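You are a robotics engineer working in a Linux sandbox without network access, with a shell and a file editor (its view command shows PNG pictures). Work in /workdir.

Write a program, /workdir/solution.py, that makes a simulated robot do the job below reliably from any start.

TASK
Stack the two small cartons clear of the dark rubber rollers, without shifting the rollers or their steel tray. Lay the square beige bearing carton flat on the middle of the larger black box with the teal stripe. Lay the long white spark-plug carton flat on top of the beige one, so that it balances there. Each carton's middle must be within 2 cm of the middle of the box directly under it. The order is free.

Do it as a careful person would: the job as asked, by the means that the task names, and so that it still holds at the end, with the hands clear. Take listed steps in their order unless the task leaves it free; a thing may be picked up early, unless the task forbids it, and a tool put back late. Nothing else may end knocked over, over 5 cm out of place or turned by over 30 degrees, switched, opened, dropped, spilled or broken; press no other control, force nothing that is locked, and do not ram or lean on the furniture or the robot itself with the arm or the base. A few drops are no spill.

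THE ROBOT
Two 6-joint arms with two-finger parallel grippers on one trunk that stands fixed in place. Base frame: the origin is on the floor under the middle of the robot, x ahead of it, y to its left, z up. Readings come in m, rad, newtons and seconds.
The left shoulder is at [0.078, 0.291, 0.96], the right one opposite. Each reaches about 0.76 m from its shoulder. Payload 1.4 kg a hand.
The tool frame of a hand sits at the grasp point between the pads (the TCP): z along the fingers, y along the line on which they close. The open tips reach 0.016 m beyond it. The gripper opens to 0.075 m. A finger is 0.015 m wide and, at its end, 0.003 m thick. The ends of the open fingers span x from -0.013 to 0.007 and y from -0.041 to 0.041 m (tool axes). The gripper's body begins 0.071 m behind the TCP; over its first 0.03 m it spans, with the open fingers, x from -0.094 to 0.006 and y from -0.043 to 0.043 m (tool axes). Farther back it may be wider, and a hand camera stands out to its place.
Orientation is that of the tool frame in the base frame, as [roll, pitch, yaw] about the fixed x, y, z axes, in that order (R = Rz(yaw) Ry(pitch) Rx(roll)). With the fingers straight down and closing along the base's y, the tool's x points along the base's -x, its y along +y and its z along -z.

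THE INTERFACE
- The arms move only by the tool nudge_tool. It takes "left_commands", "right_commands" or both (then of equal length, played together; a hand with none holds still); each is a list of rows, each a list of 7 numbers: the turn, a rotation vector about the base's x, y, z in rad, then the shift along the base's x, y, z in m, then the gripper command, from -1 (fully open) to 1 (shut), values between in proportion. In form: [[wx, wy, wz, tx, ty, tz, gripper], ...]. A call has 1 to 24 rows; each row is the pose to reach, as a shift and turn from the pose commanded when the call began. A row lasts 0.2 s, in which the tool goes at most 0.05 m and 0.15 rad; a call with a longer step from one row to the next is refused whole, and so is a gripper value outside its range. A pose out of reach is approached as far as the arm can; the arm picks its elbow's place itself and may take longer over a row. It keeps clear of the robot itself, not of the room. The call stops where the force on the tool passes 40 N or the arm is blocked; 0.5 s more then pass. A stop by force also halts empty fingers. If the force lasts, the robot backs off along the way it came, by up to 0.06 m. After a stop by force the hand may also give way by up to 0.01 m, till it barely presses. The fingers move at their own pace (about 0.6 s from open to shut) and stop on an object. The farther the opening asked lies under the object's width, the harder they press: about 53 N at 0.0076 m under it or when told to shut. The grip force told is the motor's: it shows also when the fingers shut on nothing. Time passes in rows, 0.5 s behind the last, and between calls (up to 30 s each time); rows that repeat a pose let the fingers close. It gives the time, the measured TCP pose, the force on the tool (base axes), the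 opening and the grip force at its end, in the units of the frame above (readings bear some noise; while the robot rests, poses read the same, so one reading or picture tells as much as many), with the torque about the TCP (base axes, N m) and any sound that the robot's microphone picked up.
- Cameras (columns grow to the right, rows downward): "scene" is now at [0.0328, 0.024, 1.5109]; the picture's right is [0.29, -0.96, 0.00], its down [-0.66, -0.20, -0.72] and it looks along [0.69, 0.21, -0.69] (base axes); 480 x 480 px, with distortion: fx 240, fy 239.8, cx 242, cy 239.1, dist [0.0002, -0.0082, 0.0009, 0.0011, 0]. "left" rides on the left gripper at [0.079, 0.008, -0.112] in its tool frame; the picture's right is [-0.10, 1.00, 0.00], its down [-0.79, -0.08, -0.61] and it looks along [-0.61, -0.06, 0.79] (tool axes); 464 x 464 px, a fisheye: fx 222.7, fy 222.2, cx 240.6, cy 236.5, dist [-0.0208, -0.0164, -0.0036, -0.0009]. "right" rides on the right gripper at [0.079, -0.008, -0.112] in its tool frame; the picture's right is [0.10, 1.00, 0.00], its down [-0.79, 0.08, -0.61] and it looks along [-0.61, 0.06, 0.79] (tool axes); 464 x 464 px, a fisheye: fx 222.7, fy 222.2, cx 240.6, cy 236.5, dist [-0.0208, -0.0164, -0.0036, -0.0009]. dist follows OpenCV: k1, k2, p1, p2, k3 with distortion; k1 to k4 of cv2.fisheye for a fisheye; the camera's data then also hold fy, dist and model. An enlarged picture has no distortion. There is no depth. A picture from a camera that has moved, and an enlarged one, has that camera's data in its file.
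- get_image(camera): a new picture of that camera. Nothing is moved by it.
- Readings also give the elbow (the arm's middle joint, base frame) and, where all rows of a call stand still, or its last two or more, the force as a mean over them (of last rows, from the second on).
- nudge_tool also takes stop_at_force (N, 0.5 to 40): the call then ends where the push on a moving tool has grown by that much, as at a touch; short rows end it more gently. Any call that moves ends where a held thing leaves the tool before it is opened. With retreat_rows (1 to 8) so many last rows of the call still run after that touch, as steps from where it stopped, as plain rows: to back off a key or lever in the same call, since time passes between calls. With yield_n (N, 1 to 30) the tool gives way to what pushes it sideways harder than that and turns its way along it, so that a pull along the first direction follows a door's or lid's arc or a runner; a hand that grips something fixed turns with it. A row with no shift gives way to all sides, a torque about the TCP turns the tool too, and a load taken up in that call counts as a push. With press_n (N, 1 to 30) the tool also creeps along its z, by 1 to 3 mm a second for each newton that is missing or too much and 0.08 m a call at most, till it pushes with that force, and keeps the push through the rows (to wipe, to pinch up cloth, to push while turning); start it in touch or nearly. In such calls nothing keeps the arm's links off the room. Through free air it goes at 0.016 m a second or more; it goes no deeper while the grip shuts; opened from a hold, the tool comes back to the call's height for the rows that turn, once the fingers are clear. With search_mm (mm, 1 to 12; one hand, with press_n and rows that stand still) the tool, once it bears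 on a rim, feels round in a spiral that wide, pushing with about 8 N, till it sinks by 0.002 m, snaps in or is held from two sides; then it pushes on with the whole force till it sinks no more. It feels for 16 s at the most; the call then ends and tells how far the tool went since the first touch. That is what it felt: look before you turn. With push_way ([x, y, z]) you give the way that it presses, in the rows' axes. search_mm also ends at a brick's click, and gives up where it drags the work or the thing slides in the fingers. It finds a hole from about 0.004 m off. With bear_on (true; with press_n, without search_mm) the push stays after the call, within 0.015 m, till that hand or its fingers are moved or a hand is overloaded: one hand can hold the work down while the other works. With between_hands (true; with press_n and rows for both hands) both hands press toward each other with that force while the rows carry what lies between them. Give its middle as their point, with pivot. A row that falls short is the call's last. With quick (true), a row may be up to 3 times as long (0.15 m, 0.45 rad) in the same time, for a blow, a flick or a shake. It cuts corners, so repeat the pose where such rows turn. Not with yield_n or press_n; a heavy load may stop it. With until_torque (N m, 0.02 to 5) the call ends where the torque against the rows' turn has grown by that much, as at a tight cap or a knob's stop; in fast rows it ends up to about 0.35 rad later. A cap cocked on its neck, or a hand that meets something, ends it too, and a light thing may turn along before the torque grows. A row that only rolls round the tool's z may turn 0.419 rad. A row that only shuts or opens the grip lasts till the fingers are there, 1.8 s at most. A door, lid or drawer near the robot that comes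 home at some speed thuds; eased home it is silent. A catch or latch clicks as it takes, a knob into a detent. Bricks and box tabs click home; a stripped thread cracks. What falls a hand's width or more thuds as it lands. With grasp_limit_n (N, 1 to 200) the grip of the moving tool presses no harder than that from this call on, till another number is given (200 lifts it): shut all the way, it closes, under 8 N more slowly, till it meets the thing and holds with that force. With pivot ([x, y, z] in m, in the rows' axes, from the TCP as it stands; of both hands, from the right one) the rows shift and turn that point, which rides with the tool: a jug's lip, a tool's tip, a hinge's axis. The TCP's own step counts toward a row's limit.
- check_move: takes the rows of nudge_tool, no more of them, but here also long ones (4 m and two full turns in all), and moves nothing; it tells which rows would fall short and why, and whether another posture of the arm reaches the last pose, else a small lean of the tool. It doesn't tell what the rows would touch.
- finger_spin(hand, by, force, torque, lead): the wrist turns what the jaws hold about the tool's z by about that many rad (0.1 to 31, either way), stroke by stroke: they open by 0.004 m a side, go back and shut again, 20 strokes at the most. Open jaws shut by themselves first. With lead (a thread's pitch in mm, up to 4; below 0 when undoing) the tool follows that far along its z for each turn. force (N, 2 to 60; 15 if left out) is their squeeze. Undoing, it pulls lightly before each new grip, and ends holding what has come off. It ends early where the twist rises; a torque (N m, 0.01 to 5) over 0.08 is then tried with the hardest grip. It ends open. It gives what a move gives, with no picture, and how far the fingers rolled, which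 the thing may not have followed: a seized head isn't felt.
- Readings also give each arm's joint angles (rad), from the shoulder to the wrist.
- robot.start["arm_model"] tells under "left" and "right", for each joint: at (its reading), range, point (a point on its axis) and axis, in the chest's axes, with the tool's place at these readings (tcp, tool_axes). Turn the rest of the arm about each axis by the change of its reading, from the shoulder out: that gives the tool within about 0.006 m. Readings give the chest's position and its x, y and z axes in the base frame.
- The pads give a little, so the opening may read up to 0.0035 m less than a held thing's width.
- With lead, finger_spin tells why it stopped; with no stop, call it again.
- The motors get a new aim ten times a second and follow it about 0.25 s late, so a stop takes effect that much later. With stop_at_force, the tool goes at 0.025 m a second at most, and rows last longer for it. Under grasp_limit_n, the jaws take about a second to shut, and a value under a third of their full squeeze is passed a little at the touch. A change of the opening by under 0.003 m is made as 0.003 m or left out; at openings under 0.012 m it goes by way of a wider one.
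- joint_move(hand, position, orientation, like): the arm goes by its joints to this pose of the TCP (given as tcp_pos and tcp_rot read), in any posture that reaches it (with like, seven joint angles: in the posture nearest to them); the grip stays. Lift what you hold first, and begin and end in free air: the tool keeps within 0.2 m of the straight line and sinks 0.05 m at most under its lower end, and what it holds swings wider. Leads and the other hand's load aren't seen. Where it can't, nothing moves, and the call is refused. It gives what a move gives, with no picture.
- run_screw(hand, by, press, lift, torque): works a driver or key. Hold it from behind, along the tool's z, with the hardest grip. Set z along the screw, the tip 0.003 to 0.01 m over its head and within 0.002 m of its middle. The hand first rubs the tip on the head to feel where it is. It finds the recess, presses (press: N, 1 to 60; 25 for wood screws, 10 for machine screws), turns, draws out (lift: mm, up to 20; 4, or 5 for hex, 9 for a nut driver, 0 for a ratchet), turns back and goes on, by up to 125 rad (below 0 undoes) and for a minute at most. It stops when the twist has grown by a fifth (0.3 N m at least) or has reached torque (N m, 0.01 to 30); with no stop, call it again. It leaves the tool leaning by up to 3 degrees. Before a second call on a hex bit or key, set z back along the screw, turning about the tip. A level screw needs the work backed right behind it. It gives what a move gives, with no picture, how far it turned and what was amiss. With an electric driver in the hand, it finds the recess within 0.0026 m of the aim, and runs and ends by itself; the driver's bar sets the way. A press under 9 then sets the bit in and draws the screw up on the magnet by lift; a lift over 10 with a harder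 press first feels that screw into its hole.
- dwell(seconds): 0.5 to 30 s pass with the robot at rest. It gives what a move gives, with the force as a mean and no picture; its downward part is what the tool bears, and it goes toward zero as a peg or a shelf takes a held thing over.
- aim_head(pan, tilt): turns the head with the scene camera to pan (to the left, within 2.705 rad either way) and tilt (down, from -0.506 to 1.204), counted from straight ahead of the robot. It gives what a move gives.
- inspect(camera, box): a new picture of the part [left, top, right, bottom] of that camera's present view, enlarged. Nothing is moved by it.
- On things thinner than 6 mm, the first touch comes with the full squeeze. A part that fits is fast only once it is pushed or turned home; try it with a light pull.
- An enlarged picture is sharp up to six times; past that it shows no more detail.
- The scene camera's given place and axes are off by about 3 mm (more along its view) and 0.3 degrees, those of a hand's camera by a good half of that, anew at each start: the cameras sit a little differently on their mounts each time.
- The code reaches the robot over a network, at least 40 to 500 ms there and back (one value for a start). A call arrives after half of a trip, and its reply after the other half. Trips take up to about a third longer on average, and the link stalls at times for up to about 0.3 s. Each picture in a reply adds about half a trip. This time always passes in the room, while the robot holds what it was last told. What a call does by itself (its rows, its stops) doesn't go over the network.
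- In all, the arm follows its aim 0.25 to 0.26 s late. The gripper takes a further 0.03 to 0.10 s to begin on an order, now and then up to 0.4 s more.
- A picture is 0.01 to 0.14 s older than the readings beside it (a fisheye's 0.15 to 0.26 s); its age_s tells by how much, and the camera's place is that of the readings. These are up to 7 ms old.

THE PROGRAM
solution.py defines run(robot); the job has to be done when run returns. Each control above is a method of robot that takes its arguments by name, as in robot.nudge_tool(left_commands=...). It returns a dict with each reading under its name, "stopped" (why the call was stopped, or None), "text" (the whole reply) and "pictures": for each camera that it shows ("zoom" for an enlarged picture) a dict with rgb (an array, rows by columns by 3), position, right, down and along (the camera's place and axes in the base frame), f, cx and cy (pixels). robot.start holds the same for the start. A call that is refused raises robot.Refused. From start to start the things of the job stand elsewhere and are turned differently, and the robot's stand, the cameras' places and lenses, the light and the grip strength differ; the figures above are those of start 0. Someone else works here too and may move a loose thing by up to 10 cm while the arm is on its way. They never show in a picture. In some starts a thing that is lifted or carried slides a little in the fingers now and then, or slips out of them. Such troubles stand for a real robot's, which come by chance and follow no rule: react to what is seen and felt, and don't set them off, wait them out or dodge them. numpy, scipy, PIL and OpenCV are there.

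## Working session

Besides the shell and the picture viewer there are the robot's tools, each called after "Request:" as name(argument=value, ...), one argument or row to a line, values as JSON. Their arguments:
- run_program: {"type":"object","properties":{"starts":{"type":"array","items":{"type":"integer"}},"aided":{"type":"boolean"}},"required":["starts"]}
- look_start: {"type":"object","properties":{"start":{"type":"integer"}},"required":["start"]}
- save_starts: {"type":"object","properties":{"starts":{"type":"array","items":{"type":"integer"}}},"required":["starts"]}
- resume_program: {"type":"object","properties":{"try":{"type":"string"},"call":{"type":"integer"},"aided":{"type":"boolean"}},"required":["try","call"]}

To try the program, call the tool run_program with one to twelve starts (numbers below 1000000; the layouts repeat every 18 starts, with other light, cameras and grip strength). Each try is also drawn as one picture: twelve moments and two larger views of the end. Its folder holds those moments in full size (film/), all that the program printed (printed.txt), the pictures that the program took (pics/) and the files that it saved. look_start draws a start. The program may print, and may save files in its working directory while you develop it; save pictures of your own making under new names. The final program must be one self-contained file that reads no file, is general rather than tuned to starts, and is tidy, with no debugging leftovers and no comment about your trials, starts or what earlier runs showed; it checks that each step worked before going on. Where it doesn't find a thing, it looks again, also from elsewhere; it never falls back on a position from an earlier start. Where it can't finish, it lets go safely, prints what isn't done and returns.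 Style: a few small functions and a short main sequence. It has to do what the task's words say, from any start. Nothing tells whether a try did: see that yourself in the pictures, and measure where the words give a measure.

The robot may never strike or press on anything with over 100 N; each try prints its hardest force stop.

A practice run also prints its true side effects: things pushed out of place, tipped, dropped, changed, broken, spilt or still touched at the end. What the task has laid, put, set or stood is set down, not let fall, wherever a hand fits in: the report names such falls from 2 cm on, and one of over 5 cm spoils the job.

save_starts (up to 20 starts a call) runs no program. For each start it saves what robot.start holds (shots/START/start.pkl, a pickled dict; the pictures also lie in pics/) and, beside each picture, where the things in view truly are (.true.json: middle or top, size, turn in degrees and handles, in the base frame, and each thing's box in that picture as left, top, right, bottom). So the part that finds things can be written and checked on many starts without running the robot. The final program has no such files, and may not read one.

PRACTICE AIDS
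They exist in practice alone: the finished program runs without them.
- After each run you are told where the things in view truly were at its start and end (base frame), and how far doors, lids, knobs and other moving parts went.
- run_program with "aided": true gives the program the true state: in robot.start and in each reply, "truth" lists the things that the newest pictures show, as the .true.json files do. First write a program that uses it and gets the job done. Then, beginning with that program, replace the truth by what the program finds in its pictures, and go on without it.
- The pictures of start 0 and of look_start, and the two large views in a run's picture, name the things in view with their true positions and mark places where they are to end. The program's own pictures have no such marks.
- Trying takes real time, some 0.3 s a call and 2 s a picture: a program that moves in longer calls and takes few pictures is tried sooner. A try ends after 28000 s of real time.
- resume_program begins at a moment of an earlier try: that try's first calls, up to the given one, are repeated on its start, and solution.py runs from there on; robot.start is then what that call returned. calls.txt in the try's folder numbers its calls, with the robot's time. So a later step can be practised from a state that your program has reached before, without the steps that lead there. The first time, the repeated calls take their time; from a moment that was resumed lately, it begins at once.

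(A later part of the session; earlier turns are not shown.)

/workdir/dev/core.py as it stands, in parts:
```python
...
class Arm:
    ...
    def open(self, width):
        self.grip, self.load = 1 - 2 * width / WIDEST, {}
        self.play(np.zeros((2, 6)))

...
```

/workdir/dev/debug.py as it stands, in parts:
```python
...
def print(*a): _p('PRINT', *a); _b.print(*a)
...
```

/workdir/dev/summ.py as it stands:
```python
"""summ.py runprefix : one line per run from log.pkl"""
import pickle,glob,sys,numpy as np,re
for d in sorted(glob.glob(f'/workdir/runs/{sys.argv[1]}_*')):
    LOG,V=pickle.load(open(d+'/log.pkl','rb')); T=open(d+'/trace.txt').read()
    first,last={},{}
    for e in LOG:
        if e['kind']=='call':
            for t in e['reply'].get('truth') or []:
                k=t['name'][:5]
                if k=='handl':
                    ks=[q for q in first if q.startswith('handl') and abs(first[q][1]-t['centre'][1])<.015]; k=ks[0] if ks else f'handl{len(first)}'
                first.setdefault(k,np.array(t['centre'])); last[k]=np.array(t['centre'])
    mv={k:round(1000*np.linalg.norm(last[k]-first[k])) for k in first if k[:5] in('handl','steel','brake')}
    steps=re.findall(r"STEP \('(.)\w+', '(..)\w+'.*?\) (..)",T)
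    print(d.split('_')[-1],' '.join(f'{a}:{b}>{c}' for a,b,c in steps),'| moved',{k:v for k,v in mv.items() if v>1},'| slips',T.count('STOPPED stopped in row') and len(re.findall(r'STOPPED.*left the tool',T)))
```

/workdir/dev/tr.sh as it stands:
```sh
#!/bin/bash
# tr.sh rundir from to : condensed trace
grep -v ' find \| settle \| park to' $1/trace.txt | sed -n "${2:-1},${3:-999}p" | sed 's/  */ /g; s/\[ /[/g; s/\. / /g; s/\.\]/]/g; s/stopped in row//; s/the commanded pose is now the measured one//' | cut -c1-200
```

Request:
run_program(
  starts=[6,11,14,15,16,17,1001,2002,3003,40004,50005,600006],
  aided=true,
)

```text
start 6: the program ran to its end; ended at 202 s after 150 calls; force stops 0; side effects: none; picture: runs/010_start6/film.png
truly, at the start (base frame, m): bearing box middle [0.693, -0.072, 0.842], turned 0.0 degrees; brake shoe box middle [0.626, 0.066, 0.82], turned -91.0 degrees; spark plug box middle [0.587, -0.09, 0.85], turned 0.0 degrees; blast air valve middle [0.388, 0.38, 0.935], turned to -0.0 degrees (shut 0.0, open 90.0); handlebar grip middle [0.62, -0.127, 0.819], turned 0.0 degrees; handlebar grip middle [0.62, -0.09, 0.819], turned 0.0 degrees; steel parts tray middle [0.62, -0.09, 0.812], turned 0.0 degrees; handlebar grip middle [0.62, -0.053, 0.819], turned 0.0 degrees
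truly, at the end (base frame, m): bearing box middle [0.625, 0.066, 0.85], turned 19.0 degrees; brake shoe box middle [0.626, 0.066, 0.82], turned -91.0 degrees; spark plug box middle [0.62, 0.068, 0.874], turned 32.0 degrees; blast air valve middle [0.388, 0.38, 0.935], turned to -0.0 degrees (shut 0.0, open 90.0)
truly, parts that move: blast air valve turns from 0 (shut) to 90 (open) degrees: -0 at the start, -0 to -0 on the way, -0 at the end; filter press door turns from 0 (shut) to 110 (open) degrees: 0 at the start, 0 to 0 on the way, 0 at the end; filter press key slides from 0 (shut) to 4 (open) mm: -0 at the start, -0 to -0 on the way, -0 at the end; filter press ram slides from 0 (shut) to 155 (open) mm: 0 at the start, 0 to 0 on the way, 0 at the end; waste oil bucket handle turns from 93 (shut) to -93 (open) degrees: 93 at the start, 93 to 93 on the way, 93 at the end
Both cartons are stacked on the black box.

start 11: the program ran to its end; ended at 134 s after 94 calls; force stops 0; side effects: none; picture: runs/010_start11/film.png
truly, at the start (base frame, m): bearing box middle [0.643, -0.072, 0.842], turned 0.0 degrees; brake shoe box middle [0.546, 0.092, 0.82], turned 138.0 degrees; spark plug box middle [0.537, -0.09, 0.85], turned 0.0 degrees; blast air valve middle [0.338, 0.38, 0.935], turned to -0.0 degrees (shut 0.0, open 90.0); handlebar grip middle [0.57, -0.127, 0.819], turned 0.0 degrees; handlebar grip middle [0.57, -0.09, 0.819], turned 0.0 degrees; steel parts tray middle [0.57, -0.09, 0.812], turned 0.0 degrees; handlebar grip middle [0.57, -0.053, 0.819], turned 0.0 degrees; filter press door middle [0.724, 0.037, 0.934], turned to 0.0 degrees (shut 0.0, open 110.0); filter press key middle [0.726, 0.04, 1.13], slid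 to -0.0 (shut 0.0, open 0.004)
truly, at the end (base frame, m): bearing box middle [0.546, 0.092, 0.85], turned 40.0 degrees; brake shoe box middle [0.546, 0.092, 0.82], turned 138.0 degrees; spark plug box middle [0.541, 0.094, 0.874], turned 41.0 degrees; blast air valve middle [0.338, 0.38, 0.935], turned to -0.0 degrees (shut 0.0, open 90.0); handlebar grip middle [0.57, -0.127, 0.819], turned 0.0 degrees
truly, parts that move: blast air valve turns from 0 (shut) to 90 (open) degrees: -0 at the start, -0 to -0 on the way, -0 at the end; filter press door turns from 0 (shut) to 110 (open) degrees: 0 at the start, 0 to 0 on the way, 0 at the end; filter press key slides from 0 (shut) to 4 (open) mm: -0 at the start, -0 to -0 on the way, -0 at the end; filter press ram slides from 0 (shut) to 155 (open) mm: 0 at the start, 0 to 0 on the way, 0 at the end; waste oil bucket handle turns from 93 (shut) to -93 (open) degrees: 93 at the start, 93 to 93 on the way, 93 at the end
Both cartons are stacked on the black box.

start 14: the program ran to its end; ended at 147 s after 100 calls; force stops 0; side effects: none; picture: runs/010_start14/film.png
truly, at the start (base frame, m): bearing box middle [0.643, -0.022, 0.842], turned 0.0 degrees; brake shoe box middle [0.59, 0.153, 0.82], turned -9.0 degrees; spark plug box middle [0.537, -0.04, 0.85], turned 0.0 degrees; blast air valve middle [0.338, 0.43, 0.935], turned to -0.0 degrees (shut 0.0, open 90.0); handlebar grip middle [0.57, -0.077, 0.819], turned 0.0 degrees; handlebar grip middle [0.57, -0.003, 0.819], turned 0.0 degrees; handlebar grip middle [0.57, -0.04, 0.819], turned 0.0 degrees; steel parts tray middle [0.57, -0.04, 0.812], turned 0.0 degrees; filter press door middle [0.724, 0.087, 0.934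], turned to 0.0 degrees (shut 0.0, open 110.0); filter press key middle [0.726, 0.09, 1.13], slid to -0.0 (shut 0.0, open 0.004)
truly, at the end (base frame, m): bearing box middle [0.59, 0.153, 0.85], turned -10.0 degrees; brake shoe box middle [0.59, 0.153, 0.82], turned -9.0 degrees; spark plug box middle [0.59, 0.154, 0.874], turned -10.0 degrees
truly, parts that move: blast air valve turns from 0 (shut) to 90 (open) degrees: -0 at the start, -0 to -0 on the way, -0 at the end; filter press door turns from 0 (shut) to 110 (open) degrees: 0 at the start, 0 to 0 on the way, 0 at the end; filter press key slides from 0 (shut) to 4 (open) mm: -0 at the start, -0 to -0 on the way, -0 at the end; filter press ram slides from 0 (shut) to 155 (open) mm: 0 at the start, 0 to 0 on the way, 0 at the end; waste oil bucket handle turns from 93 (shut) to -93 (open) degrees: 93 at the start, 93 to 93 on the way, 93 at the end
Both cartons are stacked on the black box.

start 15: the program ran to its end; ended at 125 s after 93 calls; force stops 0; side effects: none; picture: runs/010_start15/film.png
truly, at the start (base frame, m): bearing box middle [0.643, -0.072, 0.842], turned 0.0 degrees; brake shoe box middle [0.557, 0.135, 0.82], turned 51.0 degrees; spark plug box middle [0.537, -0.09, 0.85], turned 0.0 degrees; blast air valve middle [0.338, 0.38, 0.935], turned to -0.0 degrees (shut 0.0, open 90.0); handlebar grip middle [0.57, -0.127, 0.819], turned 0.0 degrees; handlebar grip middle [0.57, -0.09, 0.819], turned 0.0 degrees; handlebar grip middle [0.57, -0.053, 0.819], turned 0.0 degrees; steel parts tray middle [0.57, -0.09, 0.812], turned 0.0 degrees; filter press door middle [0.724, 0.037, 0.934], turned to 0.0 degrees (shut 0.0, open 110.0)
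truly, at the end (base frame, m): bearing box middle [0.555, 0.134, 0.85], turned 40.0 degrees; brake shoe box middle [0.557, 0.135, 0.82], turned 51.0 degrees; spark plug box middle [0.553, 0.139, 0.874], turned 38.0 degrees; blast air valve middle [0.338, 0.38, 0.935], turned to -0.0 degrees (shut 0.0, open 90.0); handlebar grip middle [0.57, -0.127, 0.819], turned 0.0 degrees
truly, parts that move: blast air valve turns from 0 (shut) to 90 (open) degrees: -0 at the start, -0 to -0 on the way, -0 at the end; filter press door turns from 0 (shut) to 110 (open) degrees: 0 at the start, 0 to 0 on the way, 0 at the end; filter press key slides from 0 (shut) to 4 (open) mm: -0 at the start, -0 to -0 on the way, -0 at the end; filter press ram slides from 0 (shut) to 155 (open) mm: 0 at the start, 0 to 0 on the way, 0 at the end; waste oil bucket handle turns from 93 (shut) to -93 (open) degrees: 93 at the start, 93 to 93 on the way, 93 at the end
Both cartons are stacked on the black box.

start 16: the program ran to its end; ended at 216 s after 163 calls; force stops 0; side effects: none; picture: runs/010_start16/film.png
truly, at the start (base frame, m): bearing box middle [0.693, -0.072, 0.842], turned 0.0 degrees; brake shoe box middle [0.624, 0.137, 0.82], turned -56.0 degrees; spark plug box middle [0.587, -0.09, 0.85], turned 0.0 degrees; blast air valve middle [0.388, 0.38, 0.935], turned to -0.0 degrees (shut 0.0, open 90.0); handlebar grip middle [0.62, -0.127, 0.819], turned 0.0 degrees; handlebar grip middle [0.62, -0.09, 0.819], turned 0.0 degrees; steel parts tray middle [0.62, -0.09, 0.812], turned 0.0 degrees; handlebar grip middle [0.62, -0.053, 0.819], turned 0.0 degrees
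truly, at the end (base frame, m): bearing box middle [0.622, 0.134, 0.85], turned 18.0 degrees; brake shoe box middle [0.624, 0.137, 0.82], turned -56.0 degrees; spark plug box middle [0.621, 0.132, 0.874], turned 40.0 degrees; blast air valve middle [0.388, 0.38, 0.935], turned to -0.0 degrees (shut 0.0, open 90.0)
truly, parts that move: blast air valve turns from 0 (shut) to 90 (open) degrees: -0 at the start, -0 to -0 on the way, -0 at the end; filter press door turns from 0 (shut) to 110 (open) degrees: 0 at the start, 0 to 0 on the way, 0 at the end; filter press key slides from 0 (shut) to 4 (open) mm: -0 at the start, -0 to -0 on the way, -0 at the end; filter press ram slides from 0 (shut) to 155 (open) mm: 0 at the start, 0 to 0 on the way, 0 at the end; waste oil bucket handle turns from 93 (shut) to -93 (open) degrees: 93 at the start, 93 to 93 on the way, 93 at the end
Looking again: the white carton is not where it was.
Both cartons are stacked on the black box.

start 17: the program ran to its end; ended at 141 s after 92 calls; force stops 0; side effects: none; picture: runs/010_start17/film.png
truly, at the start (base frame, m): bearing box middle [0.643, -0.022, 0.842], turned 0.0 degrees; brake shoe box middle [0.544, 0.141, 0.82], turned 126.0 degrees; spark plug box middle [0.537, -0.04, 0.85], turned 0.0 degrees; blast air valve middle [0.338, 0.43, 0.935], turned to -0.0 degrees (shut 0.0, open 90.0); handlebar grip middle [0.57, -0.077, 0.819], turned 0.0 degrees; handlebar grip middle [0.57, -0.04, 0.819], turned 0.0 degrees; steel parts tray middle [0.57, -0.04, 0.812], turned 0.0 degrees; handlebar grip middle [0.57, -0.003, 0.819], turned 0.0 degrees; filter press door middle [0.724, 0.087, 0.934], turned to 0.0 degrees (shut 0.0, open 110.0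)
truly, at the end (base frame, m): bearing box middle [0.547, 0.141, 0.85], turned -20.0 degrees; brake shoe box middle [0.544, 0.141, 0.82], turned 126.0 degrees; spark plug box middle [0.543, 0.146, 0.874], turned -20.0 degrees; blast air valve middle [0.338, 0.43, 0.935], turned to -0.0 degrees (shut 0.0, open 90.0)
truly, parts that move: blast air valve turns from 0 (shut) to 90 (open) degrees: -0 at the start, -0 to -0 on the way, -0 at the end; filter press door turns from 0 (shut) to 110 (open) degrees: 0 at the start, 0 to 0 on the way, 0 at the end; filter press key slides from 0 (shut) to 4 (open) mm: -0 at the start, -0 to -0 on the way, -0 at the end; filter press ram slides from 0 (shut) to 155 (open) mm: 0 at the start, 0 to 0 on the way, 0 at the end; waste oil bucket handle turns from 93 (shut) to -93 (open) degrees: 93 at the start, 93 to 93 on the way, 93 at the end
Both cartons are stacked on the black box.

start 1001: the program ran to its end; ended at 168 s after 100 calls; force stops 0; side effects: none; picture: runs/010_start1001/film.png
truly, at the start (base frame, m): bearing box middle [0.643, -0.072, 0.842], turned 0.0 degrees; brake shoe box middle [0.546, 0.092, 0.82], turned 138.0 degrees; spark plug box middle [0.537, -0.09, 0.85], turned 0.0 degrees; handlebar grip middle [0.57, -0.127, 0.819], turned 0.0 degrees; handlebar grip middle [0.57, -0.09, 0.819], turned 0.0 degrees; handlebar grip middle [0.57, -0.053, 0.819], turned 0.0 degrees; steel parts tray middle [0.57, -0.09, 0.812], turned 0.0 degrees; blast air valve middle [0.338, 0.38, 0.935], turned to -0.0 degrees (shut 0.0, open 90.0)
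truly, at the end (base frame, m): bearing box middle [0.547, 0.092, 0.85], turned 38.0 degrees; brake shoe box middle [0.546, 0.092, 0.82], turned 138.0 degrees; spark plug box middle [0.545, 0.093, 0.874], turned 42.0 degrees; blast air valve middle [0.338, 0.38, 0.935], turned to -0.0 degrees (shut 0.0, open 90.0); handlebar grip middle [0.57, -0.127, 0.819], turned 0.0 degrees
truly, parts that move: blast air valve turns from 0 (shut) to 90 (open) degrees: -0 at the start, -0 to -0 on the way, -0 at the end; filter press door turns from 0 (shut) to 110 (open) degrees: 0 at the start, 0 to 0 on the way, 0 at the end; filter press key slides from 0 (shut) to 4 (open) mm: -0 at the start, -0 to -0 on the way, -0 at the end; filter press ram slides from 0 (shut) to 155 (open) mm: 0 at the start, 0 to 0 on the way, 0 at the end; waste oil bucket handle turns from 93 (shut) to -93 (open) degrees: 93 at the start, 93 to 93 on the way, 93 at the end
Both cartons are stacked on the black box.

start 2002: the program ran to its end; ended at 300 s after 170 calls; force stops 0; side effects: none; picture: runs/010_start2002/film.png
truly, at the start (base frame, m): bearing box middle [0.643, -0.022, 0.842], turned 0.0 degrees; brake shoe box middle [0.583, 0.169, 0.82], turned 71.0 degrees; spark plug box middle [0.537, -0.04, 0.85], turned 0.0 degrees; blast air valve middle [0.338, 0.43, 0.935], turned to -0.0 degrees (shut 0.0, open 90.0); handlebar grip middle [0.57, -0.003, 0.819], turned 0.0 degrees; handlebar grip middle [0.57, -0.04, 0.819], turned 0.0 degrees; steel parts tray middle [0.57, -0.04, 0.812], turned 0.0 degrees; handlebar grip middle [0.57, -0.077, 0.819], turned 0.0 degrees
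truly, at the end (base frame, m): bearing box middle [0.587, 0.172, 0.85], turned 0.0 degrees; brake shoe box middle [0.583, 0.169, 0.82], turned 71.0 degrees; spark plug box middle [0.538, -0.021, 0.843], turned 0.0 degrees
truly, parts that move: blast air valve turns from 0 (shut) to 90 (open) degrees: -0 at the start, -0 to -0 on the way, -0 at the end; filter press door turns from 0 (shut) to 110 (open) degrees: 0 at the start, 0 to 0 on the way, 0 at the end; filter press key slides from 0 (shut) to 4 (open) mm: -0 at the start, -0 to -0 on the way, -0 at the end; filter press ram slides from 0 (shut) to 155 (open) mm: 0 at the start, 0 to 0 on the way, 0 at the end; waste oil bucket handle turns from 93 (shut) to -93 (open) degrees: 93 at the start, 93 to 93 on the way, 93 at the end
Looking again: the left arm was stopped: stopped in row 6 (left hand): the held thing left the tool; the commanded pose is now the measured one.
Looking again: the white carton is not where it was.
Looking again: the white carton is not where it was.
Looking again: the white carton is not where it was.
Looking again: the white carton is not where it was.
Looking again: the white carton is not where it was.
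Looking again: the white carton is not where it was.
Looking again: the white carton is not where it was.
Looking again: the white carton is not where it was.
Not done: the white carton does not lie on the middle of the beige box.

start 3003: the program ran to its end; ended at 165 s after 96 calls; force stops 0; side effects: none; picture: runs/010_start3003/film.png
truly, at the start (base frame, m): bearing box middle [0.643, -0.072, 0.842], turned 0.0 degrees; brake shoe box middle [0.557, 0.135, 0.82], turned 51.0 degrees; spark plug box middle [0.537, -0.09, 0.85], turned 0.0 degrees; handlebar grip middle [0.57, -0.127, 0.819], turned 0.0 degrees; handlebar grip middle [0.57, -0.09, 0.819], turned 0.0 degrees; handlebar grip middle [0.57, -0.053, 0.819], turned 0.0 degrees; steel parts tray middle [0.57, -0.09, 0.812], turned 0.0 degrees; blast air valve middle [0.338, 0.38, 0.935], turned to -0.0 degrees (shut 0.0, open 90.0); filter press door middle [0.724, 0.037, 0.934], turned to 0.0 degrees (shut 0.0, open 110.0)
truly, at the end (base frame, m): bearing box middle [0.555, 0.135, 0.85], turned 40.0 degrees; brake shoe box middle [0.557, 0.135, 0.82], turned 51.0 degrees; spark plug box middle [0.556, 0.135, 0.874], turned 38.0 degrees; blast air valve middle [0.338, 0.38, 0.935], turned to -0.0 degrees (shut 0.0, open 90.0); handlebar grip middle [0.57, -0.127, 0.819], turned 0.0 degrees
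truly, parts that move: blast air valve turns from 0 (shut) to 90 (open) degrees: -0 at the start, -0 to -0 on the way, -0 at the end; filter press door turns from 0 (shut) to 110 (open) degrees: 0 at the start, 0 to 0 on the way, 0 at the end; filter press key slides from 0 (shut) to 4 (open) mm: -0 at the start, -0 to -0 on the way, -0 at the end; filter press ram slides from 0 (shut) to 155 (open) mm: 0 at the start, 0 to 0 on the way, 0 at the end; waste oil bucket handle turns from 93 (shut) to -93 (open) degrees: 93 at the start, 93 to 93 on the way, 93 at the end
Both cartons are stacked on the black box.

start 40004: the program ran to its end; ended at 131 s after 92 calls; force stops 0; side effects: none; picture: runs/010_start40004/film.png
truly, at the start (base frame, m): bearing box middle [0.643, -0.022, 0.842], turned 0.0 degrees; brake shoe box middle [0.528, 0.124, 0.82], turned -15.0 degrees; spark plug box middle [0.537, -0.04, 0.85], turned 0.0 degrees; blast air valve middle [0.338, 0.43, 0.935], turned to -0.0 degrees (shut 0.0, open 90.0); handlebar grip middle [0.57, -0.077, 0.819], turned 0.0 degrees; handlebar grip middle [0.57, -0.04, 0.819], turned 0.0 degrees; steel parts tray middle [0.57, -0.04, 0.812], turned 0.0 degrees; handlebar grip middle [0.57, -0.003, 0.819], turned 0.0 degrees; filter press door middle [0.724, 0.087, 0.934], turned to 0.0 degrees (shut 0.0, open 110.0); filter press key middle [0.726, 0.09, 1.13], slid to -0.0 (shut 0.0, open 0.004)
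truly, at the end (base frame, m): bearing box middle [0.527, 0.126, 0.85], turned -20.0 degrees; brake shoe box middle [0.528, 0.124, 0.82], turned -15.0 degrees; spark plug box middle [0.529, 0.129, 0.874], turned -21.0 degrees
truly, parts that move: blast air valve turns from 0 (shut) to 90 (open) degrees: -0 at the start, -0 to -0 on the way, -0 at the end; filter press door turns from 0 (shut) to 110 (open) degrees: 0 at the start, 0 to 0 on the way, 0 at the end; filter press key slides from 0 (shut) to 4 (open) mm: -0 at the start, -0 to -0 on the way, -0 at the end; filter press ram slides from 0 (shut) to 155 (open) mm: 0 at the start, 0 to 0 on the way, 0 at the end; waste oil bucket handle turns from 93 (shut) to -93 (open) degrees: 93 at the start, 93 to 93 on the way, 93 at the end
Both cartons are stacked on the black box.

start 50005: the program ran to its end; ended at 147 s after 104 calls; force stops 0; side effects: none; picture: runs/010_start50005/film.png
truly, at the start (base frame, m): bearing box middle [0.643, 0.028, 0.842], turned 0.0 degrees; brake shoe box middle [0.616, 0.183, 0.82], turned -116.0 degrees; spark plug box middle [0.537, 0.01, 0.85], turned 0.0 degrees; blast air valve middle [0.338, 0.48, 0.935], turned to -0.0 degrees (shut 0.0, open 90.0); handlebar grip middle [0.57, -0.027, 0.819], turned 0.0 degrees; handlebar grip middle [0.57, 0.01, 0.819], turned 0.0 degrees; steel parts tray middle [0.57, 0.01, 0.812], turned 0.0 degrees; handlebar grip middle [0.57, 0.047, 0.819], turned 0.0 degrees; filter press door middle [0.724, 0.137, 0.934], turned to 0.0 degrees (shut 0.0, open 110.0); filter press key middle [0.726, 0.14, 1.13], slid to -0.0 (shut 0.0, open 0.004)
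truly, at the end (base frame, m): bearing box middle [0.616, 0.182, 0.85], turned -9.0 degrees; brake shoe box middle [0.616, 0.183, 0.82], turned -116.0 degrees; spark plug box middle [0.612, 0.182, 0.874], turned -13.0 degrees; blast air valve middle [0.338, 0.48, 0.935], turned to -0.0 degrees (shut 0.0, open 90.0)
truly, parts that move: blast air valve turns from 0 (shut) to 90 (open) degrees: -0 at the start, -0 to -0 on the way, -0 at the end; filter press door turns from 0 (shut) to 110 (open) degrees: 0 at the start, 0 to 0 on the way, 0 at the end; filter press key slides from 0 (shut) to 4 (open) mm: -0 at the start, -0 to -0 on the way, -0 at the end; filter press ram slides from 0 (shut) to 155 (open) mm: 0 at the start, 0 to 0 on the way, 0 at the end; waste oil bucket handle turns from 93 (shut) to -93 (open) degrees: 93 at the start, 93 to 93 on the way, 93 at the end
Both cartons are stacked on the black box.

start 600006: the program ran to its end; ended at 177 s after 107 calls; force stops 0; side effects: none; picture: runs/010_start600006/film.png
truly, at the start (base frame, m): bearing box middle [0.643, 0.028, 0.842], turned 0.0 degrees; brake shoe box middle [0.557, 0.194, 0.82], turned -2.0 degrees; spark plug box middle [0.537, 0.01, 0.85], turned 0.0 degrees; blast air valve middle [0.338, 0.48, 0.935], turned to -0.0 degrees (shut 0.0, open 90.0); handlebar grip middle [0.57, 0.047, 0.819], turned 0.0 degrees; handlebar grip middle [0.57, -0.027, 0.819], turned 0.0 degrees; handlebar grip middle [0.57, 0.01, 0.819], turned 0.0 degrees; steel parts tray middle [0.57, 0.01, 0.812], turned 0.0 degrees; filter press door middle [0.724, 0.137, 0.934], turned to 0.0 degrees (shut 0.0, open 110.0); filter press key middle [0.726, 0.14, 1.13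], slid to -0.0 (shut 0.0, open 0.004)
truly, at the end (base frame, m): bearing box middle [0.557, 0.194, 0.85], turned -19.0 degrees; brake shoe box middle [0.557, 0.194, 0.82], turned -2.0 degrees; spark plug box middle [0.538, 0.12, 0.814], turned 10.0 degrees; blast air valve middle [0.338, 0.48, 0.935], turned to -0.0 degrees (shut 0.0, open 90.0)
truly, parts that move: blast air valve turns from 0 (shut) to 90 (open) degrees: -0 at the start, -0 to -0 on the way, -0 at the end; filter press door turns from 0 (shut) to 110 (open) degrees: 0 at the start, 0 to 0 on the way, 0 at the end; filter press key slides from 0 (shut) to 4 (open) mm: -0 at the start, -0 to -0 on the way, -0 at the end; filter press ram slides from 0 (shut) to 155 (open) mm: 0 at the start, 0 to 0 on the way, 0 at the end; waste oil bucket handle turns from 93 (shut) to -93 (open) degrees: 93 at the start, 93 to 93 on the way, 93 at the end
Looking again: the left arm was stopped: stopped in row 5 (left hand): the held thing left the tool; the commanded pose is now the measured one.
Looking again: no hand can get at the next carton.
Looking again: no hand can get at the next carton.
Looking again: no hand can get at the next carton.
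Looking again: no hand can get at the next carton.
Looking again: no hand can get at the next carton.
Looking again: no hand can get at the next carton.
Looking again: no hand can get at the next carton.
Looking again: no hand can get at the next carton.
Not done: the white carton does not lie on the middle of the beige box.
```

```bash
cd /workdir/dev; python3 summ.py 010; ./tr.sh ../runs/010_start2002 | awk '/STEP/{c++} c>=2' | head -75
```

```text
start1001 r:be>bl r:wh>be | moved {} | slips 0
start11 r:be>bl r:wh>be | moved {} | slips 0
start14 l:be>bl l:wh>be | moved {} | slips 0
start15 r:be>bl r:wh>be | moved {} | slips 0
start16 r:wh>ta r:be>bl r:wh>be r:wh>be | moved {} | slips 0
start17 l:be>bl l:wh>be | moved {} | slips 0
start2002 l:be>bl l:wh>be l:wh>be l:wh>be l:wh>be l:wh>be l:wh>be l:wh>be l:wh>be l:wh>be | moved {} | slips 1
start3003 r:be>bl r:wh>be | moved {} | slips 0
start40004 l:be>bl l:wh>be | moved {} | slips 0
start50005 l:be>bl l:wh>be | moved {} | slips 0
start6 r:wh>ta r:be>bl r:wh>be | moved {} | slips 0
start600006 l:be>bl l:wh>be | moved {'handl7': 7} | slips 1
STEP ('left', 'white', array([582.2, 170.6, 860 ])) beige left err [-2.7 -3 -7.8] [-0.8 -0.7 -4.5] right err [0 0 0] [0 0 0]
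 88s #53 l pick to [330 130 1000] hd -14 tl 29 x1 off [-3.7 2.6 -1.5] 1.3 w 55.6 F [-3 4.3 -2.9]
 91s #54 l pick to [495.6 -41.7 960.8] hd 0 tl 39 x1 off [3.6 -1.2 6.4] 0.7 w 55.6 F [-2.5 3 0.4]
 truth beari [587 172 850] 0/0 brake [583 169 820] 71/0 spark [537 -40 850] 0/0
 v15 locate all 0.56 d [-3.9 -0.9 -6.5] [-0.4 0.6 0.4]
 v15 locate white 0.80 d [-2.2 0.4 -1.5] [0.3 1.5 0.2]
 96s #58 l pick to [511.1 -41.7 915.6] hd 0 tl 42 x3 off [0.9 0.7 -2.1] 0.6 w 55.6 F [-1 1 0.2]
 truth beari [587 172 850] 0/0 brake [583 169 820] 71/0 spark [537 -40 850] 0/0
 v16 locate white 0.70 d [0.6 1.3 -0.1] [-0.4 0.1 -0.5]
 100s #61 l pick to [521.6 -41.7 885.6] hd 0 tl 42 x2 off [0.1 -0.1 0 ] 0.2 w 55.6 F [-0.2 -0.7 2.6]
 truth beari [587 172 850] 0/0 brake [583 169 820] 71/0 spark [537 -40 850] 0/0
 v17 locate white 0.62 d [1.1 -0.2 2.2] [0.3 0.6 0.3]
 105s #65 l pick to [530.3 -41.7 860.6] hd 0 tl 42 x3 off [0.3 0 -7.1] 0.2 w 55.6 F [5.5 -4.6 -0.5]
 truth beari [587 172 850] 0/0 brake [583 169 820] 71/0 spark [537 -40 850] 0/0
 v18 locate white 0.54 d [0.4 -0.7 -2.1] [0.1 -2 -0.7]
 108s #68 l pick to [530.3 -41.7 860.6] hd 0 tl 42 x2 off [0.7 0.7 -0.3] 0.3 w 55.6 F [5 -4.5 -0.8]
 truth beari [587 172 850] 0/0 brake [583 169 820] 71/0 spark [537 -40 850] 0/0
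 v19 locate white 0.56 d [0.6 -1.7 -0.1] [-0.3 -0.2 -0.2]
 113s #72 l pick to [530.3 -41.7 860.6] hd 0 tl 42 x3 off [0 -1.6 5 ] 0.5 w 55.6 F [1.8 -1.2 -0.1]
 truth beari [587 172 850] 0/0 brake [583 169 820] 71/0 spark [537 -40 850] 0/0
 v20 locate white 0.51 d [0.4 -0.2 0 ] [0.2 0.1 0.7]
 shut 0.0276 9.7
 122s #77 l carry to [525.5 -42.5 880.4] hd 1 tl 43 x3 off [-0.6 -0.3 0.9] 0.2 w 27.6 F [1.4 -1.3 -1.4]
 truth beari [587 172 850] 0/0 brake [583 169 820] 71/0 spark [531 -42 866] 0/1
 v21 check_hold white 0.61 d [2.7 -0.6 3.1] [-1.1 0.3 0.2]
 v21 locate all 0.52 d [-3.1 -0.7 2.1] [-0.4 -0.4 -0.4]
 STOPPED  6 (left hand): the held thing left the tool; 
 125s #79 l carry to [537.1 11.2 885.4] hd -2 tl 42 x1 off [-0.3 -4.1 7.1] 1.4 w 16.8 F [1.6 -1.9 0.3]
PRINT Looking again: the left arm was stopped:  6 (left hand): the held thing left the tool; .
 stack False beige 0.00 white 0.22 loose 0.60
WORLD press [807.5 89.7 930 ] 0 black [579.4 167.2 820 ] 0 tray [568.7 -45.6 812.5] 0 beige [582.3 170.6 850 ] 0 white [529.3 -17 850 ] 0
STEP ('left', 'white', array([582.3, 170.6, 860 ])) beige left err [3.4 -0.8 -1.8] [-0.1 -1.2 -4.3] right err [0 0 0] [0 0 0]
 142s #87 l pick to [330 130 1000] hd -14 tl 29 x1 off [-5.9 1.8 -2.9] 1.3 w 55.4 F [-0.8 0.1 0.4]
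 144s #88 l pick to [490.2 -17.5 961.1] hd 1 tl 36 x1 off [2.5 -1.2 5.1] 0.8 w 55.4 F [-2.8 3.3 -2.6]
 truth beari [587 172 850] 0/0 brake [583 169 820] 71/0 spark [538 -21 843] 0/45
 v24 locate all 0.47 d [1 -0 -0.2] [-0.1 0.2 0.3]
 v24 locate white 0.43 d [-0.2 -0.5 -1.1] [0.5 1.2 1.6]
 150s #92 l pick to [505.7 -17.3 915.8] hd 1 tl 39 x3 off [-0 0.6 -1.2] 0.5 w 55.4 F [-5.7 3.5 -1.7]
 truth beari [587 172 850] 0/0 brake [583 169 820] 71/0 spark [538 -21 843] 0/45
 v25 locate white 0.39 d [3.1 1.5 -15.2] [0.5 3.4 -0.6]
PRINT Looking again: the white carton is not where it was.
 stack False beige 0.00 white 0.23 loose 0.60
WORLD press [807.6 90.2 930 ] 0 black [579 167.1 820 ] 0 tray [567.2 -45.6 812.5] 0 beige [582.2 170.7 850 ] 0 white [529.9 -17.5 850 ] 0
STEP ('left', 'white', array([582.2, 170.7, 860 ])) beige left err [2.7 -0.2 -0.4] [-0.6 -2.6 -6.2] right err [0 0 0] [0 0 0]
 166s #100 l pick to [330 130 1000] hd -14 tl 29 x1 off [-6.5 1 -0.6] 1.3 w 55.4 F [-1.7 2 0 ]
 168s #101 l pick to [490.5 -17.3 960.8] hd -0 tl 39 x1 off [4 1.6 4.2] 1.0 w 55.4 F [-4.7 4.8 -2.4]
 truth beari [587 172 850] 0/0 brake [583 169 820] 71/0 spark [538 -21 843] 0/45
 v28 locate all 0.50 d [-0.6 1.7 2.3] [-0.4 -1.1 -1.7]
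 v28 locate white 0.41 d [-1.3 -0 -1.4] [0.1 1.4 0.2]
PRINT Looking again: the white carton is not where it was.
 stack False beige 0.00 white 0.22 loose 0.57
WORLD press [807.4 89.5 930 ] 0 black [579.4 167.2 820 ] 0 tray [568.7 -45.6 812.5] 0 beige [582.3 170.7 850 ] 0 white [529.3 -17 850 ] 0
STEP ('left', 'white', array([582.3, 170.7, 860 ])) beige left err [3.2 -1.9 -2.7] [-0.2 -1.5 -4.5] right err [0 0 0] [0 0 0]
 183s #108 l pick to [330 130 1000] hd -14 tl 29 x1 off [-6.6 3.9 -1.4] 1.0 w 55.4 F [-2.1 1.9 -1.1]
 186s #109 l pick to [490.2 -17.5 961.1] hd 1 tl 36 x1 off [4.4 0.3 3.5] 1.0 w 55.4 F [-10.4 8.7 -4.7]
 truth beari [587 172 850] 0/0 brake [583 169 820] 71/0 spark [538 -21 843] 0/45
 v31 locate all 0.47 d [-0.2 -0.8 -0.4] [-0.2 -0 -0.1]
 v31 locate white 0.42 d [0.8 -1.2 -2.6] [-0 0.8 1.6]
 191s #113 l pick to [505.6 -17.3 915.8] hd 1 tl 39 x3 off [0.3 0.3 -3.3] 0.5 w 55.4 F [2.8 -2.9 1.4]
 truth beari [587 172 850] 0/0 brake [583 169 820] 71/0 spark [538 -21 843] 0/45
 v32 locate white 0.37 d [4.2 -0.5 -14.6] [0.6 3.6 -0.3]
PRINT Looking again: the white carton is not where it was.
 stack False beige 0.00 white 0.22 loose 0.57
WORLD press [807.7 89.5 930 ] 0 black [579.4 167.2 820 ] 0 tray [568.7 -45.6 812.5] 0 beige [582.3 170.7 850 ] 0 white [529.3 -17 850 ] 0
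STEP ('left', 'white', array([582.3, 170.7, 860 ])) beige left err [2.6 0.2 0.2] [0 -2.4 -6 ] right err [0 0 0] [0 0 0]
 207s #121 l pick to [330 130 1000] hd -14 tl 29 x1 off [-4.1 1.5 -3.4] 1.1 w 55.4 F [-1.8 3.1 -2.4]
 210s #122 l pick to [489.9 -17.5 960.8] hd 1 tl 39 x1 off [2.8 0.7 5.8] 0.9 w 55.4 F [-4.6 5.3 -2.2]
 truth beari [587 172 850] 0/0 brake [583 169 820] 71/0 spark [538 -21 843] 0/45
 v35 locate all 0.49 d [-0.5 1.2 2.5] [0.1 -0.8 -1.5]
 v35 locate white 0.41 d [0.7 0.1 -3.2] [0.6 1.1 1.2]
PRINT Looking again: the white carton is not where it was.
 stack False beige 0.00 white 0.22 loose 0.57
WORLD press [807.5 89.6 930 ] 0 black [579.4 167.2 820 ] 0 tray [568.7 -45.6 812.5] 0 beige [582.3 170.7 850 ] 0 white [529.3 -17 850 ] 0
STEP ('left', 'white', array([582.3, 170.7, 860 ])) beige left err [3.1 -1 -2.2] [-0.1 -1.6 -4.5] right err [0 0 0] [0 0 0]
 224s #129 l pick to [330 130 1000] hd -14 tl 29 x1 off [-6.7 2.8 -3.4] 1.3 w 55.4 F [-1.6 2.5 -2 ]
```

```bash
cd /workdir/dev; ./tr.sh ../runs/010_start600006 | awk '/STEP/{c++} c>=2' | head -60; echo ======; ./tr.sh ../runs/010_start16 | grep -n -B8 -A8 PRINT | head -60
```

```text
STEP ('left', 'white', array([545 , 194.8, 860 ])) beige left err [11.3 1.2 -13.9] [2.4 1.7 -1.9] right err [0 0 0] [0 0 0]
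 85s #56 l pick to [330 130 1000] hd -14 tl 29 x1 off [-5.7 4.7 -1.7] 0.9 w 56.6 F [-2 1.7 -1.7]
 88s #57 l pick to [486.8 10.9 961.2] hd -0 tl 33 x1 off [5 -0.6 5.5] 1.2 w 56.6 F [-5 5.9 -2.2]
 truth beari [557 194 850] -19/0 brake [557 194 820] -2/0 spark [537 10 850] 0/0
 v16 locate all 0.55 d [-2.1 -8.8 -9.1] [1.7 -0.7 -0.9]
 v16 locate white 0.78 d [-2.6 1.1 -0.6] [0.8 1.5 0.2]
 93s #61 l pick to [502.6 10.9 916.2] hd -0 tl 33 x3 off [-0.1 -0.5 -7.3] 0.4 w 56.6 F [5.5 -4.7 0.8]
 truth beari [557 194 850] -19/0 brake [557 194 820] -2/0 spark [537 10 850] 0/0
 v17 locate white 0.71 d [-0.5 1.3 -0.1] [-0.2 0.7 -0.2]
 98s #65 l pick to [513.1 10.9 886.2] hd -0 tl 33 x3 off [0.7 -0.6 -1.6] 0.4 w 56.6 F [1.6 -1.1 0.5]
 truth beari [557 194 850] -19/0 brake [557 194 820] -2/0 spark [537 10 850] 0/0
 v18 locate white 0.68 d [1.3 -0.4 1.5] [0.1 0.7 0 ]
 102s #69 l pick to [521.8 10.9 861.2] hd -0 tl 33 x3 off [1.3 -0.8 0.1] 0.1 w 56.6 F [-11.3 8.2 -1.1]
 truth beari [557 194 850] -19/0 brake [557 194 820] -2/0 spark [537 10 850] 0/0
 v19 locate white 0.61 d [1.7 -1.2 -0.3] [0.5 -0.7 0.2]
 shut 0.0277 10.0
 110s #74 l carry to [518.9 11.6 877.5] hd 0 tl 32 x3 off [-1.9 1.9 -0.1] 0.6 w 27.7 F [0.2 0.3 -1.3]
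 truth beari [557 194 850] -19/0 brake [557 194 820] -2/0 spark [530 13 865] 0/1
 v20 check_hold white 0.60 d [4.9 -0.4 8.6] [-0.9 14.5 -1 ]
 v20 locate all 0.49 d [-0.6 0.5 -0.3] [-0.9 -2.7 -0.1]
 STOPPED  5 (left hand): the held thing left the tool; 
 114s #76 l carry to [523.1 57.8 883.5] hd -2 tl 32 x1 off [-1.9 -4.6 0.8] 0.3 w 11.7 F [-2.2 1.1 2.6]
PRINT Looking again: the left arm was stopped:  5 (left hand): the held thing left the tool; .
 stack False beige 0.00 white 0.24 loose 0.79
WORLD press [798.9 140.6 930 ] 0 black [545.7 194.6 820 ] 0 tray [559.1 11.5 812.5] 0 beige [545 194.8 850 ] 0 white [527.2 121.5 814 ] 0
STEP None table left err [14.6 8.7 -5.1] [0.5 2.9 -1.2] right err [0 0 0] [0 0 0]
PRINT Looking again: no hand can get at the next carton.
 stack False beige 0.00 white 0.25 loose 0.79
WORLD press [799 140.8 930 ] 0 black [545.7 194.6 820 ] 0 tray [559 11.5 812.5] 0 beige [544.9 194.8 850 ] 0 white [527.2 121.6 814 ] 0
STEP None table left err [14.6 8.7 -5.1] [0.5 2.9 -1.2] right err [0 0 0] [0 0 0]
PRINT Looking again: no hand can get at the next carton.
 stack False beige 0.00 white 0.24 loose 0.80
WORLD press [798.8 140.7 930 ] 0 black [545.7 194.6 820 ] 0 tray [559 11.4 812.5] 0 beige [545 194.8 850 ] 0 white [527.2 121.5 814 ] 0
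STEP None table left err [14.6 8.7 -5.1] [0.5 2.9 -1.2] right err [0 0 0] [0 0 0]
PRINT Looking again: no hand can get at the next carton.
 stack False beige 0.00 white 0.25 loose 0.79
WORLD press [798.9 140.7 930 ] 0 black [545.7 194.6 820 ] 0 tray [559.1 11.5 812.5] 0 beige [544.9 194.8 850 ] 0 white [527.2 121.5 814 ] 0
STEP None table left err [14.6 8.7 -5.1] [0.5 2.9 -1.2] right err [0 0 0] [0 0 0]
PRINT Looking again: no hand can get at the next carton.
 stack False beige 0.00 white 0.25 loose 0.79
WORLD press [798.9 140.8 930 ] 0 black [545.7 194.6 820 ] 0 tray [559.1 11.5 812.5] 0 beige [544.9 194.8 850 ] 0 white [527.1 121.5 814 ] 0
STEP None table left err [14.6 8.7 -5.1] [0.5 2.9 -1.2] right err [0 0 0] [0 0 0]
PRINT Looking again: no hand can get at the next carton.
 stack False beige 0.00 white 0.24 loose 0.79
WORLD press [799 140.6 930 ] 0 black [545.7 194.6 820 ] 0 tray [559.1 11.5 812.5] 0 beige [545 194.8 850 ] 0 white [527.2 121.5 814 ] 0
STEP None table left err [14.6 8.7 -5.1] [0.5 2.9 -1.2] right err [0 0 0] [0 0 0]
PRINT Looking again: no hand can get at the next carton.
 stack False beige 0.00 white 0.25 loose 0.79
WORLD press [798.9 140.8 930 ] 0 black [545.7 194.6 820 ] 0 tray [559.1 11.5 812.5] 0 beige [544.8 194.8 850 ] 0 white [527.2 121.5 814 ] 0
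STEP None table left err [14.6 8.7 -5.1] [0.5 2.9 -1.2] right err [0 0 0] [0 0 0]
PRINT Looking again: no hand can get at the next carton.
 stack False beige 0.00 white 0.24 loose 0.79
WORLD press [798.9 140.7 930 ] 0 black [545.7 194.6 820 ] 0 tray [559.1 11.5 812.5] 0 beige [545 194.8 850 ] 0 white [527.1 121.5 814 ] 0
STEP None table left err [14.6 8.7 -5.1] [0.5 2.9 -1.2] right err [0 0 0] [0 0 0]
PRINT Looking again: no hand can get at the next carton.
 stack False beige 0.00 white 0.25 loose 0.78
WORLD press [799 140.8 930 ] 0 black [545.6 194.6 820 ] 0 tray [559 11.5 812.5] 0 beige [544.9 194.8 850 ] 0 white [527.2 121.5 814 ] 0
PRINT Not done: the white carton does not lie on the middle of the beige box.
======
101- truth beari [622 134 850] 18/0 brake [624 137 820] -56/0 spark [549 52 814] 30/0
102- v26 locate white 0.60 d [-1.5 -0.9 -1.1] [0.7 -0.7 0.3]
103- 139s #102 r pick to [538.6 50.2 845.9] hd 30 tl 66 x3 off [2.3 1.8 3.7] 0.7 w 56.8 F [-1.7 -0.6 0.9]
104- truth beari [622 134 850] 18/0 brake [624 137 820] -56/0 spark [549 52 814] 30/0
105- v27 locate white 0.58 d [-1.1 -0.3 -1.2] [-0.6 -1.7 0.4]
106- 143s #106 r pick to [546.2 54.5 820.9] hd 30 tl 66 x3 off [0.7 0 -0.5] 0.3 w 56.8 F [-2.2 -2.2 1.2]
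107- truth beari [622 134 850] 18/0 brake [624 137 820] -56/0 spark [549 52 814] 30/0
108- v28 locate white 0.38 d [0.1 0.2 -1.8] [0.5 -0.6 0.5]
109:PRINT Looking again: the white carton is not where it was.
110- stack False beige 0.00 white 0.27 loose 0.70
111-WORLD press [864 45.8 930 ] 0 black [625.8 142.2 820 ] 0 tray [623.9 -84.7 812.5] 0 beige [623.8 139.1 850 ] 0 white [551.7 57.7 814 ] 0
112-STEP ('right', 'white', array([623.8, 139.1, 860 ])) beige left err [0 0 0] [0 0 0] right err [12.3 -3.9 10.9] [1.7 4.8 0.3]
113- 158s #114 r pick to [330 -170 1000] hd 14 tl 29 x1 off [-1.3 -2.1 1.4] 0.4 w 56.8 F [0.7 -0.5 -0.3]
114- 160s #115 r pick to [504.2 30.5 960 ] hd 30 tl 63 x1 off [-0.5 -5 0.1] 1.0 w 56.8 F [-3.6 -3.9 0.9]
115- truth beari [622 134 850] 18/0 brake [624 137 820] -56/0 spark [549 52 814] 30/0
116- v31 locate all 0.58 d [2 0.9 -0.4] [0.5 1.8 -0.2]
117- v31 locate white 0.77 d [-1.1 1.4 1.4] [-0.1 0.6 -0.7]
--
155- v41 locate all 0.59 d [0.1 -0.9 -0.5] [0.3 -0.3 0.4]
156- v41 locate beige 0.63 d [-0.3 -0.2 0.4] [-0.7 0 -0.4]
157- 203s #154 r lay to [619.6 134 887.3] hd 39 tl 65 x2 off [-0.2 -0.3 -4.6] 0.3 w 27.4 F [-7.7 -5.2 -0.8]
158- STOPPED  3 (right hand): the force on the tool changed by as much as was asked; the commanded pose now lies on the row's line, as far along as the tool got
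159- sink [0.2 0 -0.3] F [-7.7 -5.2 -0.8] [1 2.2 0.8]
160- 207s #157 r lay to [606.8 123 934.7] hd 40 tl 65 x1 off [2.1 2.3 -10.1] 0.0 w 56.4 F [6.9 5.5 -0.1]
161- stack True beige 0.56 white 0.64 loose 0.66
162-WORLD press [864 45.8 930 ] 0 black [626.1 142.6 820 ] 0 tray [623.9 -84.8 812.5] 0 white [623.2 137.2 874 ] 0 beige [624.2 139.3 850 ] 0
163:PRINT Both cartons are stacked on the black box.
```

```bash
cd /workdir; for d in runs/007_* runs/008_* runs/009_* runs/010_*; do echo -n "$(basename $d): "; grep -E '^  shut|left the tool' $d/trace.txt | grep -v PRINT | sed 's/.*left the tool.*/SLIP/; s/  shut//' | tr '\n' '|'; echo; done; cd dev; rm -f /tmp/m.png; cat mont.py | head -20; ls ../runs/010_start2002/pics | head -70 | tr '\n' ' '; python3 - <<'E'
import pickle
LOG,V=pickle.load(open('/workdir/runs/010_start600006/log.pkl','rb'))
for e in LOG[::-1]:
    if e['kind']=='call' and e['reply'].get('truth'):
        for t in e['reply']['truth']: print(t)
        break
E
```

```text
007_start1:  0.0546 14.0| 0.0274 13.3|
007_start2:  0.0548 15.3| 0.0275 8.5| 0.0275 10.5| 0.0275 13.7|
007_start22:  0.0546 15.1| 0.0276 9.6|
007_start3:  0.0277 9.2| 0.0552 10.1| 0.0274 14.6|
007_start47:  0.0547 13.2| 0.0275 12.5|SLIP| 0.0275 14.3|SLIP|
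007_start60:  0.0277 9.2|SLIP| 0.0273 12.3|SLIP| 0.0277 8.8| 0.0277 11.1| 0.0273 11.5|
008_start47: 
009_start10:  0.0561 9.3| 0.0275 12.2|
009_start12:  0.0551 14.9| 0.0274 14.0|
009_start13:  0.056 10.4| 0.0273 14.4|
009_start4:  0.0544 13.8| 0.0275 12.4|
009_start47:  0.0573 11.6| 0.0278 12.7|
009_start5:  0.0546 15.7| 0.0273 12.9|
009_start60:  0.0558 14.1| 0.0277 7.8|
009_start7:  0.0562 9.1| 0.0273 13.5|
009_start8:  0.0546 14.1| 0.0273 13.5|
009_start9:  0.0546 15.5| 0.0273 12.7|
010_start1001:  0.0546 13.3| 0.0273 12.9|
010_start11:  0.055 13.2| 0.0274 12.1|
010_start14:  0.0546 15.9| 0.0274 10.4|
010_start15:  0.0546 15.3| 0.0273 14.7|
010_start16:  0.0276 7.8| 0.0549 14.5| 0.0274 13.1|
010_start17:  0.0548 9.8| 0.0277 9.7|
010_start2002:  0.0548 15.4| 0.0276 9.7|SLIP|
010_start3003:  0.0549 14.3| 0.0274 12.9|
010_start40004:  0.0547 14.2| 0.0274 13.5|
010_start50005:  0.0545 14.0| 0.0274 13.6|
010_start6:  0.0275 8.9| 0.0554 9.9| 0.0275 9.7|
010_start600006:  0.0546 16.2| 0.0277 10.0|SLIP|
import sys, numpy as np
from PIL import Image, ImageDraw
def mont(files,out,cols=3,size=480):
    rows=(len(files)+cols-1)//cols
    M=Image.new('RGB',(cols*size,rows*size))
    for i,f in enumerate(files):
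        im=(Image.open(f) if isinstance(f,str) else Image.fromarray(f)).convert('RGB')
        s=size/max(im.size); im=im.resize((int(im.size[0]*s),int(im.size[1]*s)),Image.LANCZOS)
        if isinstance(f,str): ImageDraw.Draw(im).text((2,2),f.split('/')[-1],fill=(255,255,0))
        M.paste(im,((i%cols)*size,(i//cols)*size))
    M.save(out)
if __name__=='__main__':
    mont(sys.argv[4:],sys.argv[1],int(sys.argv[2]),int(sys.argv[3]))
000_left.json 000_left.png 000_right.json 000_right.png 000_scene.json 000_scene.png 005_scene.json 005_scene.png 006_zoom.json 006_zoom.png 010_left.json 010_left.png 014_left.json 014_left.png 019_left.json 019_left.png 023_left.json 023_left.png 028_left.json 028_left.png 034_left.json 034_left.png 039_left.json 039_left.png 042_left.json 042_left.png 044_left.json 044_left.png 047_left.json 047_left.png 050_left.json 050_left.png 063_scene.json 063_scene.png 064_zoom.json 064_zoom.png 068_left.json 068_left.png 073_left.json 073_left.png 077_left.json 077_left.png 081_left.json 081_left.png 085_left.json 085_left.png 090_left.json 090_left.png 096_left.json 096_left.png 104_scene.json 104_scene.png 105_zoom.json 105_zoom.png 109_left.json 109_left.png 114_left.json 114_left.png 120_scene.json 120_scene.png 121_zoom.json 121_zoom.png 125_left.json 125_left.png 129_scene.json 129_scene.png 130_zoom.json 130_zoom.png 134_left.json 134_left.png {'name': 'bearing box', 'centre': [0.557, 0.194, 0.85], 'size': [0.055, 0.055, 0.02], 'yaw': -19.0, 'tilt': 0, 'foot_top_z': [0.84, 0.86]}
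{'name': 'brake shoe box', 'centre': [0.557, 0.194, 0.82], 'size': [0.14, 0.09, 0.04], 'yaw': -2.0, 'tilt': 0, 'foot_top_z': [0.8, 0.84]}
{'name': 'spark plug box', 'centre': [0.538, 0.12, 0.814], 'size': [0.085, 0.028, 0.028], 'yaw': 10.0, 'tilt': 90, 'foot_top_z': [0.8, 0.828]}
{'name': 'blast air valve', 'centre': [0.338, 0.48, 0.935], 'handles': [[0.335, 0.48, 0.911]], 'moves': 'turns', 'axis': [-1.0, 0.0, 0.0], 'pivot': [0.36, 0.48, 0.96], 'now': -0.0, 'shut_open': [0.0, 90.0]}grep: runs/008_start47/trace.txt: No such file or directory
```

```bash
cd /workdir/dev; rm -f /tmp/m.png; R=../runs/010_start2002/pics; S=../runs/010_start600006/pics; python3 mont.py /tmp/m.png 3 560 $R/096_left.png $R/105_zoom.png $R/109_left.png $R/114_left.png $(ls $S/*zoom.png | sed -n 2p) $(ls $S/*zoom.png | tail -1)
```

```text
(no output)
```

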